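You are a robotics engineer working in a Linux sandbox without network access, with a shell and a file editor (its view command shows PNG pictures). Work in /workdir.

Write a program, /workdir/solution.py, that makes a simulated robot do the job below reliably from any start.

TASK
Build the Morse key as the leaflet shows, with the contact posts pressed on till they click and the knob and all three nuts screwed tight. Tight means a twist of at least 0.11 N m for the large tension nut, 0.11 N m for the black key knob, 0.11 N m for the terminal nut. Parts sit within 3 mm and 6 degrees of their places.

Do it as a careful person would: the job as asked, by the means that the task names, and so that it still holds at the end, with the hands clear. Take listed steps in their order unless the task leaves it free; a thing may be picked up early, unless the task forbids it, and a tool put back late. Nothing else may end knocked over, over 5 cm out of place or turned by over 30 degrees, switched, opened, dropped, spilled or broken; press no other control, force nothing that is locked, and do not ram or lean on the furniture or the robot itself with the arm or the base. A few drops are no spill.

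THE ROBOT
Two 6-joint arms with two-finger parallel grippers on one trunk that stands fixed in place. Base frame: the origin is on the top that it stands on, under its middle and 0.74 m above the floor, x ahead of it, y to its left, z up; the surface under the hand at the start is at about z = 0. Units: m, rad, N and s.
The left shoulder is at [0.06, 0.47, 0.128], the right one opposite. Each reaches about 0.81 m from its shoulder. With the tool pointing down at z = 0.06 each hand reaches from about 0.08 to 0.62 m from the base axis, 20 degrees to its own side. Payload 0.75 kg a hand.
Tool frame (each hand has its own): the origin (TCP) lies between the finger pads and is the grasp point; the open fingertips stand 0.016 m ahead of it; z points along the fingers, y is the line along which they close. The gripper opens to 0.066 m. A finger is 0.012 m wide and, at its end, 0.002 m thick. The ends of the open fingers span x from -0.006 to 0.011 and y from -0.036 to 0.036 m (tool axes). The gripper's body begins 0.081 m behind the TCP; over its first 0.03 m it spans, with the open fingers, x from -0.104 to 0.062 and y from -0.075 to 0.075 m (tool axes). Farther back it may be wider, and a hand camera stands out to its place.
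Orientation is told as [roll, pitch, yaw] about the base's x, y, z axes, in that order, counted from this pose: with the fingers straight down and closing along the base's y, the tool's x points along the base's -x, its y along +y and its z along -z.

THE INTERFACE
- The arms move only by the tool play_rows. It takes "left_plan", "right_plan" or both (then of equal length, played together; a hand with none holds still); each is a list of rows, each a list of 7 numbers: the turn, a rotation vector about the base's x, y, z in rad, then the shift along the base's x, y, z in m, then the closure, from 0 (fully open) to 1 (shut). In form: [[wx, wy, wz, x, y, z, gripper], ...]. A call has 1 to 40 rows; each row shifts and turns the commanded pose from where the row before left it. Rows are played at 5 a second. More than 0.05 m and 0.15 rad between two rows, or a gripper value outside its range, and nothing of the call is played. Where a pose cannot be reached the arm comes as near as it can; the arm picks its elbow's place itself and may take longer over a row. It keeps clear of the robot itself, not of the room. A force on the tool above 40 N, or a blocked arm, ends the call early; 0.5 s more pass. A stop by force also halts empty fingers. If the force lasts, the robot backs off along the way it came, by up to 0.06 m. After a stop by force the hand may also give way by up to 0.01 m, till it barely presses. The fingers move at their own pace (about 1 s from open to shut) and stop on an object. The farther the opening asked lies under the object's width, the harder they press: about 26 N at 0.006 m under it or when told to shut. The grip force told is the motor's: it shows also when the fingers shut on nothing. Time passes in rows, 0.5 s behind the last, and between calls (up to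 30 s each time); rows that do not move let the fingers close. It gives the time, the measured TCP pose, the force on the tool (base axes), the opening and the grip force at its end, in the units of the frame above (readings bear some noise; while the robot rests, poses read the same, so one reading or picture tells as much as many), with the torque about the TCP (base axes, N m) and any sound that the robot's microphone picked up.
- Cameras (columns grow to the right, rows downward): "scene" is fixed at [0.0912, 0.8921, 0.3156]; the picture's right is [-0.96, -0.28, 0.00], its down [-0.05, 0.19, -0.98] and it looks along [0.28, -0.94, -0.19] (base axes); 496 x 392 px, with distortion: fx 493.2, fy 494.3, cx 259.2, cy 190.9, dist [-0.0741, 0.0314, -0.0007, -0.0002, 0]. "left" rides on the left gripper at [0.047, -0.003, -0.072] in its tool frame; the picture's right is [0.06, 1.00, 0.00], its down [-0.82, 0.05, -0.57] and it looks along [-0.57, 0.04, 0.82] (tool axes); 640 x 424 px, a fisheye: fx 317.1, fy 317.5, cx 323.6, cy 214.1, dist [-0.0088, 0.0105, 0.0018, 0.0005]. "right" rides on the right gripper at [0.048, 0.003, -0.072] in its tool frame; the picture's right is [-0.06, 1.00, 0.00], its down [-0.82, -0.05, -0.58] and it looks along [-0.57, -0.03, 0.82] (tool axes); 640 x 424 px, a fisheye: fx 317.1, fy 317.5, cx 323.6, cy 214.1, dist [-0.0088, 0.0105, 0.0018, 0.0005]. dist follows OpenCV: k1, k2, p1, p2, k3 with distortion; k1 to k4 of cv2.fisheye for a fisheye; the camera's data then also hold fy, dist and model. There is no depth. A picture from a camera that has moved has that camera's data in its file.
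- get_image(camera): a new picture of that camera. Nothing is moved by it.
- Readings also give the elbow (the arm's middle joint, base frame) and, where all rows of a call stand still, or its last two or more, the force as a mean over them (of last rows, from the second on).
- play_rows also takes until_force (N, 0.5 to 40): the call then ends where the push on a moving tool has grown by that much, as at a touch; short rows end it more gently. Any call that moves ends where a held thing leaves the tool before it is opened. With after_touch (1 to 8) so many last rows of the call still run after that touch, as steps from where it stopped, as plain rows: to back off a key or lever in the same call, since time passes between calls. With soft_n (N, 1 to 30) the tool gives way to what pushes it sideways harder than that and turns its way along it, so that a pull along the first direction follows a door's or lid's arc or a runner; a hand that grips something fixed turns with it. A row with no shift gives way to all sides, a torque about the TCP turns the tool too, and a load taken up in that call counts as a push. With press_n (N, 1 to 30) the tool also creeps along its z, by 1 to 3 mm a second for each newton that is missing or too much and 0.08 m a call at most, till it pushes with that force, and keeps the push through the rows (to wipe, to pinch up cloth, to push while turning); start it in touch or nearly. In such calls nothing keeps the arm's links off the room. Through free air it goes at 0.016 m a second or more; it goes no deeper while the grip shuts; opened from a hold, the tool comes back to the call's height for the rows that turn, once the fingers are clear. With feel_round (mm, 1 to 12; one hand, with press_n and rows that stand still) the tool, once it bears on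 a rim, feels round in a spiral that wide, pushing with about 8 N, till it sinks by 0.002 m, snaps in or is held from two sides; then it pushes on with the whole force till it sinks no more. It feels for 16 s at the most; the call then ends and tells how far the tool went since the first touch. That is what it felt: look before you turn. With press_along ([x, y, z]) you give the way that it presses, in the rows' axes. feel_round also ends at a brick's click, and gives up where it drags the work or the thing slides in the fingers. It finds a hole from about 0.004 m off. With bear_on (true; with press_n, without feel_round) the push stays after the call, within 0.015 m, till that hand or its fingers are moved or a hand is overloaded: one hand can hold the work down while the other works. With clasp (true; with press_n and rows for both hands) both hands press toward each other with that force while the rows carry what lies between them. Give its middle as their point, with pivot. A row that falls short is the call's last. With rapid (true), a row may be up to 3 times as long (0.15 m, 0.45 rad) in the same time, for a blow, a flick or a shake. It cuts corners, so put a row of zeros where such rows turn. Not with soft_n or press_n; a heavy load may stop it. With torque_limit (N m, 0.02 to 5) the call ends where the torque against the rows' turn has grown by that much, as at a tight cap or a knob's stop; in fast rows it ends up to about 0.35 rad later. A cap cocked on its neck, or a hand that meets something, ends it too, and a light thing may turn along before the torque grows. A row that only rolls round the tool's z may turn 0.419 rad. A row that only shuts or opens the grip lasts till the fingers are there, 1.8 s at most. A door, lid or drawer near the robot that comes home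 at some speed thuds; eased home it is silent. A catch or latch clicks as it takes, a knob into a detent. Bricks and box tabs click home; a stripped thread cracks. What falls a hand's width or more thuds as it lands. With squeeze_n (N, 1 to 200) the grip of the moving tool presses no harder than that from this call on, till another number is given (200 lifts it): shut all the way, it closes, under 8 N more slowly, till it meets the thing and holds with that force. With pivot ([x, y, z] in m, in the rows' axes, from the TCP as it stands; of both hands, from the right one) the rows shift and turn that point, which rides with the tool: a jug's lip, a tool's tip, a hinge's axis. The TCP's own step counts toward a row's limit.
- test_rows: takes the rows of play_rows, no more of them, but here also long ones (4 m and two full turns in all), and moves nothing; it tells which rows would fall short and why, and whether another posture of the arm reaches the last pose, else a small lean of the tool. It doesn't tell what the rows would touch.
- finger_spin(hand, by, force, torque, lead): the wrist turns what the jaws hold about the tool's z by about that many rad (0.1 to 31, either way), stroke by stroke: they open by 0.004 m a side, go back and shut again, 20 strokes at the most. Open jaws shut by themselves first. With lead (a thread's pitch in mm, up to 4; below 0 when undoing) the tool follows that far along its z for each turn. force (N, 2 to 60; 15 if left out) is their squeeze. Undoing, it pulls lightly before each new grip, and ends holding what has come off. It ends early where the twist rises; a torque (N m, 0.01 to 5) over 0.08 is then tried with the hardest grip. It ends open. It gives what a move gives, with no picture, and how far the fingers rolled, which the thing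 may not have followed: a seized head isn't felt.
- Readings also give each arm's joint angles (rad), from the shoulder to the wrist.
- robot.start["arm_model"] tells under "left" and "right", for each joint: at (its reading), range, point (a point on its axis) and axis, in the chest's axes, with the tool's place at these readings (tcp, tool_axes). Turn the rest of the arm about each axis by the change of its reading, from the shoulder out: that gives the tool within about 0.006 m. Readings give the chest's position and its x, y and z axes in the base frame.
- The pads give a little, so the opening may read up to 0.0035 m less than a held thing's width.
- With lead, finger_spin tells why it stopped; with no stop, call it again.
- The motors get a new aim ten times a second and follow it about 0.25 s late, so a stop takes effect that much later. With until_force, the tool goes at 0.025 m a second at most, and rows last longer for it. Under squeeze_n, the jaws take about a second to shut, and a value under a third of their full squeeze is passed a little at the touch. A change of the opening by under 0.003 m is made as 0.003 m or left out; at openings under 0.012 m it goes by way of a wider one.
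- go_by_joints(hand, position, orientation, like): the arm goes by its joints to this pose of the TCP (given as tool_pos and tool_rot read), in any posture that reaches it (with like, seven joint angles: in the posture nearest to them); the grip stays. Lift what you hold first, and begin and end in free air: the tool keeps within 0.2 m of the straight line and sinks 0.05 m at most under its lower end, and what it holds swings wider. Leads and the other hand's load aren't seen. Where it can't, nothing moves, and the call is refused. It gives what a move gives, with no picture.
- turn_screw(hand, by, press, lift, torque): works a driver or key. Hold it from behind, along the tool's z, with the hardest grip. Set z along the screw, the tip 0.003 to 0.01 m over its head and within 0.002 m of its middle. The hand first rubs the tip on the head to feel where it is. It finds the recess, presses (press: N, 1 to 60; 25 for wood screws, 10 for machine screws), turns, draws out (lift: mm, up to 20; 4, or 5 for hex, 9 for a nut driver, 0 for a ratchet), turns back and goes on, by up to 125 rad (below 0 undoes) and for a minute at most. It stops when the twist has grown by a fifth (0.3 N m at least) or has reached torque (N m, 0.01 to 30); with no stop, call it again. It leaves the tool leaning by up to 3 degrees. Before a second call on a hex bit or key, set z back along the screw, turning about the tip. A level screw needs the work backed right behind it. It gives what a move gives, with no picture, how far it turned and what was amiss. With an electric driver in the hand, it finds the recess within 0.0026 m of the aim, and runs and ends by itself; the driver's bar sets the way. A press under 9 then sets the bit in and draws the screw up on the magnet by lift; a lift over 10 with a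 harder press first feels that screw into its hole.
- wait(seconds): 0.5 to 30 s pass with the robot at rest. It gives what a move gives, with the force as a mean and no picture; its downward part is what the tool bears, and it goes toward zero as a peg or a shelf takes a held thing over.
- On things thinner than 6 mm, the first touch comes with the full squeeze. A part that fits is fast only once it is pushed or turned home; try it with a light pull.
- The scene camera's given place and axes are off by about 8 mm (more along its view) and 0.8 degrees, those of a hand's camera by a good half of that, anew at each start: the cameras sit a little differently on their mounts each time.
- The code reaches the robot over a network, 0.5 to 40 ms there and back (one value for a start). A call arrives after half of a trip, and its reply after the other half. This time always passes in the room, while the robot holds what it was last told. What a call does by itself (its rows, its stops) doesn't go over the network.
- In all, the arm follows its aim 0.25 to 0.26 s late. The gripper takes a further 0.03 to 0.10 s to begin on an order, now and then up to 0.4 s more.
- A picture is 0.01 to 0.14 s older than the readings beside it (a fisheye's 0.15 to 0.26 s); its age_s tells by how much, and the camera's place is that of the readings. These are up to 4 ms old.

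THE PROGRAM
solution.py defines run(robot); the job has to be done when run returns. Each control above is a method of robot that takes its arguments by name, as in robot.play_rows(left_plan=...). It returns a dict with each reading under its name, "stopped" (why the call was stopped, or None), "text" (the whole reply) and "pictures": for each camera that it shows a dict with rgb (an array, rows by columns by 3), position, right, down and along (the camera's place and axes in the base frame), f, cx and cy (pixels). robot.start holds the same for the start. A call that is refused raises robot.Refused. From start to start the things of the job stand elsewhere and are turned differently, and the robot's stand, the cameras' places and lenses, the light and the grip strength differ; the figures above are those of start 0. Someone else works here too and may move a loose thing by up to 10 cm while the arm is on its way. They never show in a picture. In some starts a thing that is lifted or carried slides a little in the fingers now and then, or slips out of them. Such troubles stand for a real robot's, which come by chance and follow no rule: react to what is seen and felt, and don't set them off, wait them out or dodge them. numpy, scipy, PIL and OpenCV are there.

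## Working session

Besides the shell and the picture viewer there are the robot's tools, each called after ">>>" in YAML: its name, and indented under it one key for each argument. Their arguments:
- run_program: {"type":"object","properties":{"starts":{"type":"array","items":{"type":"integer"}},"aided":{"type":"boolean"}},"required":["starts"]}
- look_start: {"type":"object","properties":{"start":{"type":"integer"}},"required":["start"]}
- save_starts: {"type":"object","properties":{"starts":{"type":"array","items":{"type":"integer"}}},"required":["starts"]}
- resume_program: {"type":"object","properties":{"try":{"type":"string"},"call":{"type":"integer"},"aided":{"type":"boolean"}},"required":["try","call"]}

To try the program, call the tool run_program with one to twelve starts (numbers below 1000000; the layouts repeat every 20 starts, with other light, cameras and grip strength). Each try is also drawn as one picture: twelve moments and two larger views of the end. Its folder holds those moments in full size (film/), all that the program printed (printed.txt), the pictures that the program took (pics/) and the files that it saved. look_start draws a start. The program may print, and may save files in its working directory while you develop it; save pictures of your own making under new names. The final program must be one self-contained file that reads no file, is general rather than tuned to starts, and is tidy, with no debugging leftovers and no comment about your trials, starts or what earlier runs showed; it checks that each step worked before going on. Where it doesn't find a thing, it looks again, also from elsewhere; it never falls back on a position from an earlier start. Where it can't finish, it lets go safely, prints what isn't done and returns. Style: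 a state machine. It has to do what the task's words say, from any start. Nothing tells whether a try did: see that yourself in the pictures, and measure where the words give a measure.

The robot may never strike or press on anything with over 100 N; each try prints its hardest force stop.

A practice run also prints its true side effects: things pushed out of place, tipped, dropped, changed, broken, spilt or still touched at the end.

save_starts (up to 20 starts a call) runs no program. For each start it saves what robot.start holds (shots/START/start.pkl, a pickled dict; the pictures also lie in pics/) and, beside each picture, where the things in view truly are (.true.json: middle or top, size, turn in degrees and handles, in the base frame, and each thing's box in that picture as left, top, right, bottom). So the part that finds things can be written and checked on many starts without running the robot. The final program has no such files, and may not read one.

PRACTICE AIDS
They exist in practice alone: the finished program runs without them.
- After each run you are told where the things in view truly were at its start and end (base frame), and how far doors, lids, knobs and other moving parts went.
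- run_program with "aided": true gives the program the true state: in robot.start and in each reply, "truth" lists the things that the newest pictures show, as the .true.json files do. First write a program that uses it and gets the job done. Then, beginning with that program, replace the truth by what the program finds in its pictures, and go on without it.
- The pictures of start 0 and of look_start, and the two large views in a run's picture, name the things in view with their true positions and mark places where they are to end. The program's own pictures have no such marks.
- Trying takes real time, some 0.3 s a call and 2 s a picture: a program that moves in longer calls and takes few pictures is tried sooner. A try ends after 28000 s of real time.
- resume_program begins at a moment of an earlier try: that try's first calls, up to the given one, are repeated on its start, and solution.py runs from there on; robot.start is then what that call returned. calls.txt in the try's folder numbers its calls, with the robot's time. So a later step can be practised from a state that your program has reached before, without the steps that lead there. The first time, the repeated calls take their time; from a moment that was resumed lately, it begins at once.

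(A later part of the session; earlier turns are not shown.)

```bash
cd /workdir; cat tmp/cover.py; cat src/l_job.py
```

```text
import sys; sys.path.insert(0,'/workdir/dev')
from calls import *
import copy
run='040_start178'; L=log(run)
x,y=np.meshgrid(np.arange(-0.27,0.24,4*MM),np.arange(-0.45,0.45,4*MM),indexing='ij'); P=np.stack([x,y,0*x+0.01],-1)
v0,job=view_at(run,L,111,study=False); hands={h.side:h for h in job.hands}
masks={}
def view(hand,T,gap):
    v=copy.copy(v0); v.free=v0.free.copy(); v.gap=gap; v.hand=hand; v.camera=T@hand.mount
    if (hand.side,gap) not in masks: hand.mask_fingers(v); masks[hand.side,gap]=v.free
    v.free=masks[hand.side,gap]; return v
def cover(views,shift):
    dx,dy,height=shift; tot=np.zeros(x.shape)
    for side,s in SIDES.items():
        for vx,vy,yaw,gap in views:
            T=pose((vx+dx,s*(vy+dy),height),tool_axes(s*yaw)); v=view(hands[side],T,gap)
            tot+=v.sample(v.free,v.project(P))/np.square(np.square(P-v.camera[:3,3]).sum(-1))
    return tot/(tot+0.33**-4)
def pic(c):
    im=cv2.applyColorMap(np.uint8(np.clip((c-0.4)/0.6,0,1)*255),cv2.COLORMAP_JET)[...,::-1].copy()
    im[(np.abs(np.abs(x)-0.14)<0.002)&(np.abs(y)<0.3)|(np.abs(np.abs(y)-0.3)<0.002)&(np.abs(x)<0.14)]=255
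    return cv2.resize(im[::-1,::-1],None,fx=1.8,fy=1.8,interpolation=cv2.INTER_NEAREST)
if __name__=='__main__':
    EXTRA=[(-0.09,0.1,2.8,OPEN),(-0.09,0.27,3.14,OPEN),(0.08,0.33,0,OPEN)]
    grid_save([pic(cover(SURVEY,s)) for s in SURVEY_SHIFTS]+[pic(cover(SURVEY+EXTRA,s)) for s in SURVEY_SHIFTS],3,'tmp/a.png')
# --------------------------------------------------------------------------
# The job
# --------------------------------------------------------------------------

SIDES = {"left": 1, "right": -1}
OVERVIEWS = [(0.27, 0.22, 0.28), (0.22, 0.18, 0.34), (0.33, 0.2, 0.24)]
# Where each hand surveys its half of the board: x, y, yaw and the fingers' opening.
SURVEY = [(-0.13, 0.17, 0, OPEN), (-0.01, 0.17, 0, 0.04), (0.11, 0.17, 0, OPEN),
          (0, 0.07, -1.57, 0.02), (0, 0.19, -1.57, OPEN), (0, 0.31, -1.57, OPEN)]
SURVEY_SHIFTS = [(0, 0, 0.15), (0.02, 0.05, 0.13), (-0.02, -0.04, 0.17)]
MOST_SETBACKS, MOST_PASSES = 20, 14
TRIES_ASIDE = np.array([0 * X, 0 * X, X, -X, Y, -Y]) * 1.2 * MM
FINGERTIPS, SPINNING_PADS, TIGHTENING_PADS = np.array([(3.2, 0, 16), (0.7, 0, 12.5), (2, 0, 12.5)]) * MM
ON_THREAD = np.array([0.5 * DEG, 0.5 * DEG, 0.5 * DEG, MM, MM, 0.3 * MM])
ADVANCE, STROKE, PIECE, FREE_MARGIN = 0.8 * MM / math.tau, 2.8, 0.41, 7.0
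TIGHT, SEATED, FREE_TWIST, HARDEST_PUSH = 0.11, 0.07, 0.04, 30.0
WELL_CENTRED, IN_PLACE, MOST_NUDGES = {PLATE: 1.1 * MM, KNOB: 2.2 * MM}, 3 * MM, 3


class State(enum.Enum):
    (LOCATE, SURVEY, SEARCH, CHOOSE, INSPECT, PLAN, PICK, CARRY, SET_DOWN, INSERT, CHECK, PRESS, CENTRE, APPROACH,
     SCREW, TIGHTEN, FINISH, RECOVER, GIVE_UP, END) = range(20)


class Job:
    """The state machine: each state is a method that returns the next state."""

    def __init__(self, robot):
        self.robot, self.calibration = robot, Calibration()
        self.hands = [Hand(robot, side, self.calibration) for side in SIDES]
        self.bench = Bench(self.calibration, self.hands)
        self.random = np.random.default_rng(0)
        self.state, self.surveys, self.overviews = State.LOCATE, 0, []
        self.hand = self.spot = self.move = self.held = self.trouble = None
        self.begin_step()

    def advance(self):
        if self.setbacks > MOST_SETBACKS and self.held is None:
            self.state = State.GIVE_UP
        try:
            self.state = getattr(self, self.state.name.lower())()
        except Exception as error:
            self.state = self.mishap(error)

    def mishap(self, error):
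        """The state to go on with after a refused call or a failed computation."""
        if self.state in (State.FINISH, State.GIVE_UP):
            return State.END
        if self.state is State.RECOVER:
            self.held, self.setbacks = None, MOST_SETBACKS
        return self.setback(f"was held up by an error: {error}", State.RECOVER)

    def begin_step(self):
        self.setbacks = self.setbacks_at_survey = self.passes = self.misses = self.doubts = self.nudges = 0
        self.height, self.tight = None, False
        self.turned, self.twists = 0.0, []
        for hand in self.hands:
            hand.clicked = False

    @property
    def done(self):
        return len(self.bench.fitted)

    @property
    def step(self):
        return STEPS[self.done]

    @property
    def kind(self):
        return self.step.kind

    def wanted(self):
        return [step.kind for step in STEPS[self.done:]]

    def on_pin(self):
        """The pose of the part once it has been put on its pin."""
        return shifted(self.bench.seat(self.step), Z * self.height)

    def goal(self):
        """Where the part in hand is to go."""
        return self.bench.seat(self.step) @ self.move.goal if self.move.purpose == FIT else self.move.goal

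    def clicked(self):
        return any(hand.clicked for hand in self.hands)

    def planner(self):
        return Planner(self.hands, self.bench.terrain(self.spot), self.kind, self.bench.seat(self.step), self.step.rise)

    def setback(self, trouble, state):
        self.trouble, self.setbacks = f"the {self.kind.name} {trouble}", self.setbacks + 1
        print(f"Setback: {self.trouble}.")
        return state

    def note_part(self, T):
        """Keep in mind where the part now is; with None, that it lies nowhere."""
        self.bench.spots = [spot for spot in self.bench.spots if spot is not self.spot]
        self.spot = None if T is None else Spot.of_part(self.kind, T)
        self.bench.spots += [self.spot] if self.spot else []

    def park(self, hand):
        place = self.calibration.robot() @ pose((0.27, SIDES[hand.side] * 0.42, 0.2), tool_axes())
        if norm(hand.tool[:3, 3] - place[:3, 3]) > 0.03:
            travel(hand, place, self.bench.terrain())

    def use(self, hand):
        """Work with this hand from now on; the other gets out of the way."""
        if hand is not self.hand:
            self.park(self.hands[1 - self.hands.index(hand)])
        self.hand = hand
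        return hand

    def hover(self, point, gap, rolls):
        """Bring the hand that reaches a point best upright over it, its last joint at the roomiest of these rolls."""
        terrain, options = self.bench.terrain(self.spot), []
        for hand in self.hands:
            tools = np.array([upright_tool(hand, point, roll) for roll in rolls]) @ pose(-PADS)
            costs = hand.strain(tools) + terrain.crowding(tools, *hand_points(gap)) + (hand is not self.hand)
            options.append((costs.min(), hand, tools[costs.argmin()]))
        _, hand, tool = min(options, key=lambda option: option[0])
        self.use(hand).aim_gap(gap)
        travel(hand, shifted(tool, Z * 0.016), self.bench.terrain())
        return hand

    def look_at(self, centre, wish, distance, hands):
        terrain = self.bench.terrain()
        hand, tool = outlook(hands, terrain, centre, wish, distance, self.hand)
        self.use(hand).aim_gap(OPEN)
        travel(hand, tool, terrain)
        return self.bench.study(hand.picture())

    def follow_lever(self, view, part):
        if self.kind in (PLATE, KNOB):
            self.bench.follow_lever(view, [(self.kind.shape, part)])

    def look_at_held(self):
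        """Measure the part in the fingers and its seat from one picture; tells whether the part was made out."""
        view = self.hand.picture()
        support, held = self.hand.fit_held(view, self.kind, self.held)
        if support > 0.33:
            self.held = held
        self.bench.study(view, [(self.kind.shape, self.hand.tool @ self.held)])
        if self.move.purpose == FIT:
            self.follow_lever(view, self.hand.tool @ self.held)
        return support > 0.33

    def let_go(self, clearance=0.0):
        """Open the fingers and draw them back over the part and over what it sits on."""
        self.hand.relax()
        self.hand.grip(self.move.width + NARROW)
        self.held = None
        self.hand.back_off(max(0.025, clearance))

    # ---- Finding things

    def locate(self):
        """Find the board from high above, and each camera's place on its hand."""
        x, y, z = OVERVIEWS[self.setbacks % len(OVERVIEWS)]
        self.calibration.begin((0, 0, 0))
        for hand in sorted(self.hands, key=lambda hand: SIDES[hand.side] * hand.told[1, 3]):
            travel(hand, pose((x, SIDES[hand.side] * y, z), tool_axes()), Terrain([]))
        self.overviews = [hand.picture() for hand in self.hands]
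        for hand, view in zip(self.hands, self.overviews):
            hand.fit_mount([view])
            view.camera = hand.tool @ hand.mount
            hand.mask_fingers(view)
        self.calibration.begin(locate_board(self.overviews))
        if not all([register(view) for view in self.overviews]):
            return self.setback("has no place, as the board was not found", State.LOCATE)
        self.bench.furnish()
        return State.SURVEY

    def survey(self):
        """Look over the whole table and take stock of the loose parts."""
        dx, dy, height = SURVEY_SHIFTS[self.surveys % len(SURVEY_SHIFTS)]
        terrain, views = self.bench.terrain(), list(self.overviews)
        for hand in sorted(self.hands, key=lambda hand: hand is not self.hand):
            side = SIDES[self.use(hand).side]
            for x, y, yaw, gap in SURVEY:
                hand.aim_gap(gap)
                travel(hand, pose((x + dx, side * (y + dy), height), tool_axes(side * yaw)), terrain)
                views.append(hand.picture())
            if self.overviews:
                hand.fit_mount([view for view in views if view.hand is hand], (12, 6, 3))
        for view in views:
            view.hand.mask_fingers(view)
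        for view in views * (2 if self.overviews else 1):
            register(view, self.bench.mounted())
        if self.overviews:
            self.bench.leaflet = find_leaflet(views)
        for view in views:
            self.bench.paint(view)
        self.bench.stray = self.kind if self.surveys else None
        self.bench.take_stock(views, set(self.wanted()))
        self.surveys, self.overviews, self.setbacks_at_survey = self.surveys + 1, [], self.setbacks
        return State.CHOOSE

    def search(self):
        """A dropped part may lie anywhere, and it may also have fallen onto its pin."""
        self.survey()
        self.height = self.step.thread
        return State.CHECK

    def choose(self):
        if self.done == len(STEPS):
            return State.FINISH
        if self.setbacks >= self.setbacks_at_survey + 4 and self.height is None:
            return State.SURVEY
        found = [spot for spot in self.bench.assign(self.wanted()) if spot and spot.kind is self.kind]
        self.spot = max(found, key=lambda spot: (spot.inspected, spot.fits[self.kind][0]), default=None)
        if self.spot is None:
            return self.setback("was not found", State.SURVEY if self.height is None else State.CHECK)
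        return State.PLAN if self.spot.inspected else State.INSPECT

    def inspect(self):
        """Make sure what the chosen thing is and how it lies, from close by and from two sides."""
        spot, views = self.spot, []
        distance = 0.056 + 0.8 * max(0, self.kind.radius - 0.02)
        across = heading(spot.direction + (math.pi / 2 if self.kind is LEVER else 0.5 * self.setbacks))
        for way in (1, -1):
            hands = [self.hand] if views else self.hands
            views.append(self.look_at(spot.centre, way * across + 1.1 * Z, distance, hands))
        if not self.bench.review(spot, views, set(self.wanted()), max(LEAST_SCORE, SURE_SCORE - 0.03 * self.setbacks)):
            self.note_part(None)
        return State.CHOOSE

    # ---- Moving a part

    def plan(self):
        self.passes += 1
        whim = lambda count: self.random.exponential(0.7 * self.setbacks, count)
        self.move = self.planner().plan(self.spot.pose, whim)
        if self.move.hand is None or self.passes > MOST_PASSES:
            self.spot.inspected = False
            return self.setback("could not be brought to its place", State.CHOOSE)
        return State.PICK

    def pick(self):
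        move, kind = self.move, self.kind
        hand = self.use(move.hand)
        hand.aim_gap(move.width + move.gap)
        self.spot.inspected = False
        if not travel(hand, backed_off(move.part @ move.hold, 0.03), self.bench.terrain()):
            return self.setback("could not be reached", State.CHOOSE)
        score, part = confirm(self.bench.study(hand.picture()), kind, move.part)
        if score < max(LEAST_SCORE, (SAME_SHARE - 0.12 * self.doubts) * self.spot.fits[kind][0]):
            self.doubts += 1
            return self.setback("was not where it had been seen", State.CHOOSE)
        grasp = part @ move.hold
        hand.drive(hand.line(backed_off(grasp, 0.004), 0.009))
        if hand.settle(grasp, PADS, across=0.7 * MM, height=0.7 * MM, tilt=1.2 * DEG) < 3.5 * MM:
            hand.grip(0)
        if not hand.holds(move.width):
            hand.grip(move.width + move.gap)
            hand.back_off(0.03)
            return self.setback("could not be gripped", State.CHOOSE)
        self.held, self.height = between_fingers(kind, inverse(hand.tool) @ part), None
        self.misses = self.doubts = 0
        self.note_part(None)
        hand.back_off(0.015)
        return State.CARRY

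    def carry(self):
        """Bring the part over its goal; if it sits otherwise in the fingers than planned, plan anew."""
        hand, move = self.hand, self.move
        over = shifted(self.goal() @ inverse(self.held), Z * (0.012 + self.step.rise * (move.purpose == FIT)))
        load = apply(self.held, self.kind.points)
        arrived = hand.holds(move.width) and travel(hand, over, self.bench.terrain(), load)
        if not hand.holds(move.width):
            self.held = None
            hand.back_off(0.02)
            return self.setback("slipped from the fingers", State.SEARCH)
        seen = self.look_at_held()
        change = step_between(pose(PADS), self.held @ move.hold @ pose(PADS))
        if move.purpose == FIT and not (seen and arrived):
            return self.reroute("could not be lined up over its pin", False)
        if (norm(change[:3]) > 7 * DEG or norm(change[3:]) > 0.004 or not arrived) and self.setbacks <= MOST_SETBACKS:
            return self.reroute("slid in the fingers", seen)
        return State.INSERT if move.purpose == FIT else State.SET_DOWN

    def reroute(self, trouble, may_fit):
        """Find another goal for the part in hand; with none, it is put down as planned or back where it was."""
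        old, move = self.move, self.move._replace(hold=inverse(self.held))
        self.move = self.planner().plan_on(move, may_fit)
        if self.move.hand is None:
            goal = (old.part if old.purpose == FIT else old.goal) @ old.hold @ self.held
            sunk = BOARD_TOP - apply(goal, self.kind.shape.corners)[:, 2].min()
            self.move = move._replace(goal=shifted(goal, Z * max(0, sunk)), purpose=LAY)
        return self.setback(trouble, State.CARRY)

    def set_down(self):
        hand, goal = self.hand, self.goal()
        tool = goal @ inverse(self.held)
        hand.drive(hand.line(shifted(tool, Z * 0.004), 0.005))
        hand.settle(shifted(tool, Z * 0.003), PADS, across=2 * MM, height=1.5 * MM, tilt=1.2 * DEG, tries=3)
        hand.dip(shifted(tool, -Z * MM), 2)
        shift = (hand.tool @ self.held - goal)[:3, 3] * (1, 1, 0)
        self.let_go()
        self.note_part(shifted(goal, shift + Z * (BOARD_TOP - apply(goal, self.kind.shape.corners)[:, 2].min())))
        self.spot.inspected = self.move.purpose == STAND and not self.setbacks
        return State.CHOOSE

    # ---- Fitting a part

    def insert(self):
        """Set the part's hole over the pin's tip, enter it, and lower the part to its seat or to the thread."""
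        hand, step = self.hand, self.step
        aside = hand.tool[:3, :3] @ TRIES_ASIDE[self.misses % len(TRIES_ASIDE)] * (1, 1, 0)
        tool_at = lambda height: shifted(self.goal() @ inverse(self.held), aside + Z * height)
        hand.drive(hand.line(tool_at(step.rise + 0.004), 0.005))
        hand.settle(tool_at(step.rise + 0.003), self.held[:3, 3], across=MM, height=1.5 * MM, tries=3)
        self.look_at_held()
        on_tip = tool_at(step.rise)
        hand.settle(hand.raised(on_tip, 0.0025), self.held[:3, 3], height=1.2 * MM)
        hand.dip(shifted(on_tip, -Z * 0.004), 2)
        for radius in (0.003, 0.0042):
            if not hand.stopped and hand.above(on_tip) > -2 * MM:
                hand.stir(radius)
        deep = self.ease_on(on_tip) if self.kind is PLATE else hand.above(on_tip) < -2 * MM
        entered = deep and norm(((hand.tool - on_tip) @ self.held)[:2, 3]) < 4 * MM
        if entered and self.kind is PLATE:
            hand.lower(tool_at(0.004))
        elif entered and self.kind is LEVER:
            hand.lower(tool_at(-0.5 * MM), 4, MM, 4.5 * DEG)
            entered = hand.above(tool_at(0)) < 0.015
        elif entered:
            hand.lower(tool_at(step.thread - 0.5 * MM), 4)
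        self.calibration.doubt_base()
        if not entered and hand.holds(self.kind.width):
            self.misses += 1
            hand.drive(hand.line(tool_at(step.rise + 0.008), 0.005))
            self.look_at_held()
            if self.misses >= (2 if self.kind is LEVER else len(TRIES_ASIDE)) or self.setbacks > MOST_SETBACKS:
                return self.reroute("did not go onto its pin", False)
            return self.setback("did not go onto its pin", State.INSERT)
        self.height, self.turned = step.thread, 0.0
        self.note_part(self.on_pin())
        if self.kind is POST and hand.holds(POST.width):
            self.bear_down(tool_at(0))
        self.let_go(step.rise - step.thread - self.kind.heights[0] + 0.016)
        return State.CHECK

    def ease_on(self, on_tip):
        """Let the plate down step by step till it is well on its stud; if it has missed, the loose lever rocks."""
        hand = self.hand
        for _ in range(4):
            screens = [(PLATE.shape, hand.tool @ self.held)]
            sunk = self.bench.stud_sunk(self.bench.study(hand.picture(), screens), screens)
            if hand.above(on_tip) + sunk < -4.5 * MM:
                return True
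            if sunk > 2 * MM or hand.stopped:
                break
            hand.dip(shifted(hand.tool, -Z * 0.003), 2)
        return False

    def sight(self, around):
        """The score and pose of the part on its pin, from one picture taken aslant."""
        kind, expected = self.kind, self.on_pin()
        toward_camera = unit((self.hand.tool @ self.hand.mount - expected)[:3, 3] * (1, 1, 0))
        wish = about(2, around) @ (expected[:3, 1] if kind is LEVER else toward_camera) + Z
        hands = self.hands if around else [self.hand]
        view = self.look_at(apply(expected, kind.middle), wish, 0.06 + 0.5 * kind.radius, hands)
        self.follow_lever(view, expected)
        seat = self.bench.seat(self.step)
        starts = [self.on_pin()] + [shifted(seat, Z * height) for height in np.arange(0, self.step.rise + 0.003, 0.003)]
        if kind is LEVER:
            starts += [seat @ pose(Z * 0.009, about(1, pitch * DEG)) for pitch in (-13, 13)]
        trials = [fit_on_pin(view, kind, start, self.bench.mounted()) for start in starts]
        return max(trials, key=lambda trial: trial[0] + 0.08 * (trial is trials[0]))

    def check(self):
        """See how the part sits on its pin, in doubt from a second side too, and go on with what it still needs."""
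        step, kind = self.step, self.kind
        self.note_part(self.on_pin())
        score, part = self.sight(0.9 * self.setbacks * (kind is not LEVER))
        if score < 0.5 or abs(part[2, 3] - self.on_pin()[2, 3]) > 2 * MM:
            score, part = max((score, part), self.sight(2.2), key=lambda sighting: sighting[0])
        if score < 0.42:
            self.note_part(None)
            return self.setback("was not seen on its pin", State.SURVEY)
        if abs(part[2, 3] - self.on_pin()[2, 3]) > 2 * MM:
            self.height, self.tight = max(0.0, part[2, 3] - self.bench.seat(step)[2, 3]), False
        self.note_part(part)
        if kind is POST and not self.clicked():
            return self.setback("did not click", State.PRESS)
        if step.thread and not self.tight:
            return State.APPROACH
        if self.height > 2.5 * MM:
            return self.setback("does not sit down on its seat", State.PLAN)
        if kind in WELL_CENTRED and self.bench.lever_aside() > WELL_CENTRED[kind] and self.nudges < MOST_NUDGES:
            return State.CENTRE
        if kind is KNOB and self.bench.lever_aside() > IN_PLACE:
            return self.setback("stays off its place", State.CENTRE)
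        self.note_part(None)
        self.bench.add_fitted(step, part)
        self.begin_step()
        return State.CHOOSE

    def press(self):
        """Press the post home with the shut fingertips."""
        hand = self.hover(apply(self.on_pin(), Z * (POST.height + 0.003)), 0, (-2, -1, 0, 1, 2))
        self.bench.study(hand.picture())
        top = shifted(hand.tool, apply(self.on_pin(), Z * POST.height) - apply(hand.tool, FINGERTIPS))
        hand.drive(hand.line(shifted(top, Z * 0.007), 0.006))
        hand.settle(hand.raised(top, 0.005), FINGERTIPS, height=1.5 * MM)
        hand.dip(top)
        self.bear_down(top)
        hand.relax()
        hand.back_off(0.025)
        return State.CHECK

    def bear_down(self, home):
        """Push ever harder, till the post clicks or the fingers slide off."""
        hand = self.hand
        for _ in range(12):
            if not (self.clicked() or hand.stopped or hand.above(home) < -0.003 or hand.lift > HARDEST_PUSH):
                hand.push(4.5)
        self.calibration.doubt_base()

    def centre(self):
        """Take out the lever's play: the fingers shut on plate or knob from left and right of where it ought to be."""
        kind, base = self.kind, self.calibration.base
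        grips = np.array([self.step.place @ hold_at(Z * kind.heights[0], 0, yaw) for yaw in (0, math.pi)])
        hand = self.use(min(self.hands, key=lambda hand: hand.strain(base() @ grips).min() + (hand is not self.hand)))
        grip = grips[hand.strain(base() @ grips).argmin()]
        hand.aim_gap(kind.width + ROOMY)
        travel(hand, shifted(base() @ grip, Z * 0.016), self.bench.terrain())
        self.bench.study(hand.picture(), [(kind.shape, self.on_pin())])
        if hand.settle(base() @ grip, PADS, across=0.4 * MM, height=1.2 * MM) < 2 * MM:
            hand.grip(0)
        self.calibration.doubt_base()
        self.release()
        hand.back_off(0.025)
        self.nudges += 1
        return State.CHECK

    # ---- Screwing

    def approach(self):
        self.hover(apply(self.on_pin(), Z * self.kind.heights[0]), self.kind.width + ROOMY, [-STROKE])
        return State.SCREW

    def take_hold(self, roll, pads):
        """Grip the threaded part at this point of the pads, with the wrist's last joint at roll."""
        hand, kind = self.hand, self.kind
        hand.roll(roll - hand.q[5])
        view = self.bench.study(hand.picture(), [(kind.shape, self.on_pin())])
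        self.follow_lever(view, self.on_pin())
        part, _, support = fit_part([view], kind, self.on_pin(), ON_THREAD, (10, 5, 3), self.bench.mounted())
        grip = apply(part if support > 0.35 else self.on_pin(), Z * kind.heights[0])
        tool = upright_tool(hand, grip, roll) @ pose(-pads)
        if hand.settle(tool, pads, across=0.6 * MM, tilt=1.2 * DEG) > 2.5 * MM:
            hand.settle(tool, pads, across=MM, height=2 * MM, tilt=2 * DEG)
        miss = apply(tool, pads) - apply(hand.tool, pads)
        if norm(miss[:2]) < 2.2 * MM and abs(miss[2]) < 3 * MM:
            hand.grip(0)
        self.calibration.doubt_base()
        return hand.holds(kind.width, 1.9 * MM)

    def release(self):
        self.hand.grip(self.kind.width + ROOMY)
        self.hand.relax()

    def stop_screwing(self, trouble):
        self.release()
        self.hand.back_off(0.025)
        return self.setback(trouble, State.CHECK)

    def twist(self, by):
        """Turn the gripped part; returns the twist that it took beyond the wrist's own friction."""
        before = self.hand.q[5]
        self.hand.roll(by)
        self.turned += self.hand.q[5] - before
        self.height = max(0.0, min(self.height, self.step.thread) - ADVANCE * (self.hand.q[5] - before))
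        return self.hand.twist - FREE_TWIST

    def screw(self):
        """One stroke: at one go where the thread surely runs free, else in pieces, feeling for the seat."""
        hand, thread, seated = self.hand, self.step.thread, False
        if self.turned > thread / ADVANCE + 3 * math.tau:
            self.turned -= 2 * math.tau
            return self.stop_screwing("did not come to its seat")
        if not self.take_hold(-STROKE, SPINNING_PADS):
            return self.stop_screwing("could not be gripped for screwing")
        if self.height > thread - ADVANCE * math.tau:
            hand.dip(shifted(hand.tool, -Z * (0.002 + max(0, self.height - thread))))
        while hand.q[5] < STROKE - 0.1 and not (seated or hand.stopped) and hand.holds(self.kind.width):
            to_go = thread / ADVANCE - self.turned
            self.twists = [self.twist(min(STROKE - hand.q[5], max(PIECE, to_go - FREE_MARGIN)))]
            seated = self.twists[0] > (SEATED if to_go < math.pi else 2 * SEATED)
        if hand.stopped:
            return self.stop_screwing("jammed")
        self.release()
        return State.TIGHTEN if seated else State.SCREW

    def tighten(self):
        """One short stroke with a fresh grip. The twist reads unsteadily, so its two highest readings count."""
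        hand = self.hand
        if not self.take_hold(min(hand.q[5], STROKE - PIECE), TIGHTENING_PADS):
            return self.stop_screwing("could not be gripped for tightening")
        self.twists.append(self.twist(PIECE))
        self.release()
        strokes, twist = len(self.twists) - 1, np.mean(sorted(self.twists)[-2:])
        self.tight = twist > TIGHT + np.interp(strokes, (1, 2, 9), (0.12, 0.045, 0.02))
        if self.tight:
            print(f"The {self.kind.name} is tight: {twist:.2f} N m after {self.turned / math.tau:.1f} turns.")
            self.height = 0.0
            hand.back_off(0.025)
            return State.CHECK
        if strokes > 1 and np.mean(self.twists) < 0.8 * SEATED:
            return State.SCREW
        return State.TIGHTEN if strokes < 12 else self.stop_screwing("could not be made tight")

    # ---- Ending

    def finish(self):
        self.park(self.hand)
        print("The Morse key is built.")
        return State.END

    def recover(self):
        """Put a held part down right where it is, draw the hand back and look round afresh."""
        hand = self.hand
        if self.held is not None:
            points = apply(hand.tool @ self.held, self.kind.points)
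            hand.lower(shifted(hand.tool, Z * (self.bench.terrain().under(points) - points[:, 2]).max()))
            self.let_go()
        elif hand is not None:
            hand.grip(hand.gap + NARROW)
            hand.back_off(0.03)
        if self.bench.room is None:
            return State.LOCATE
        return State.SURVEY if self.height is None else State.CHECK

    def give_up(self):
        """Draw the hands away, which hold nothing by now, and tell what is left."""
        print(f"Not done: {', '.join(kind.name for kind in self.wanted())} ({self.trouble}).")
        if self.hand is not None:
            self.hand.back_off(0.03)
            self.park(self.hand)
        return State.END


def run(robot):
    job = Job(robot)
    while job.state is not State.END:
        job.advance()
```

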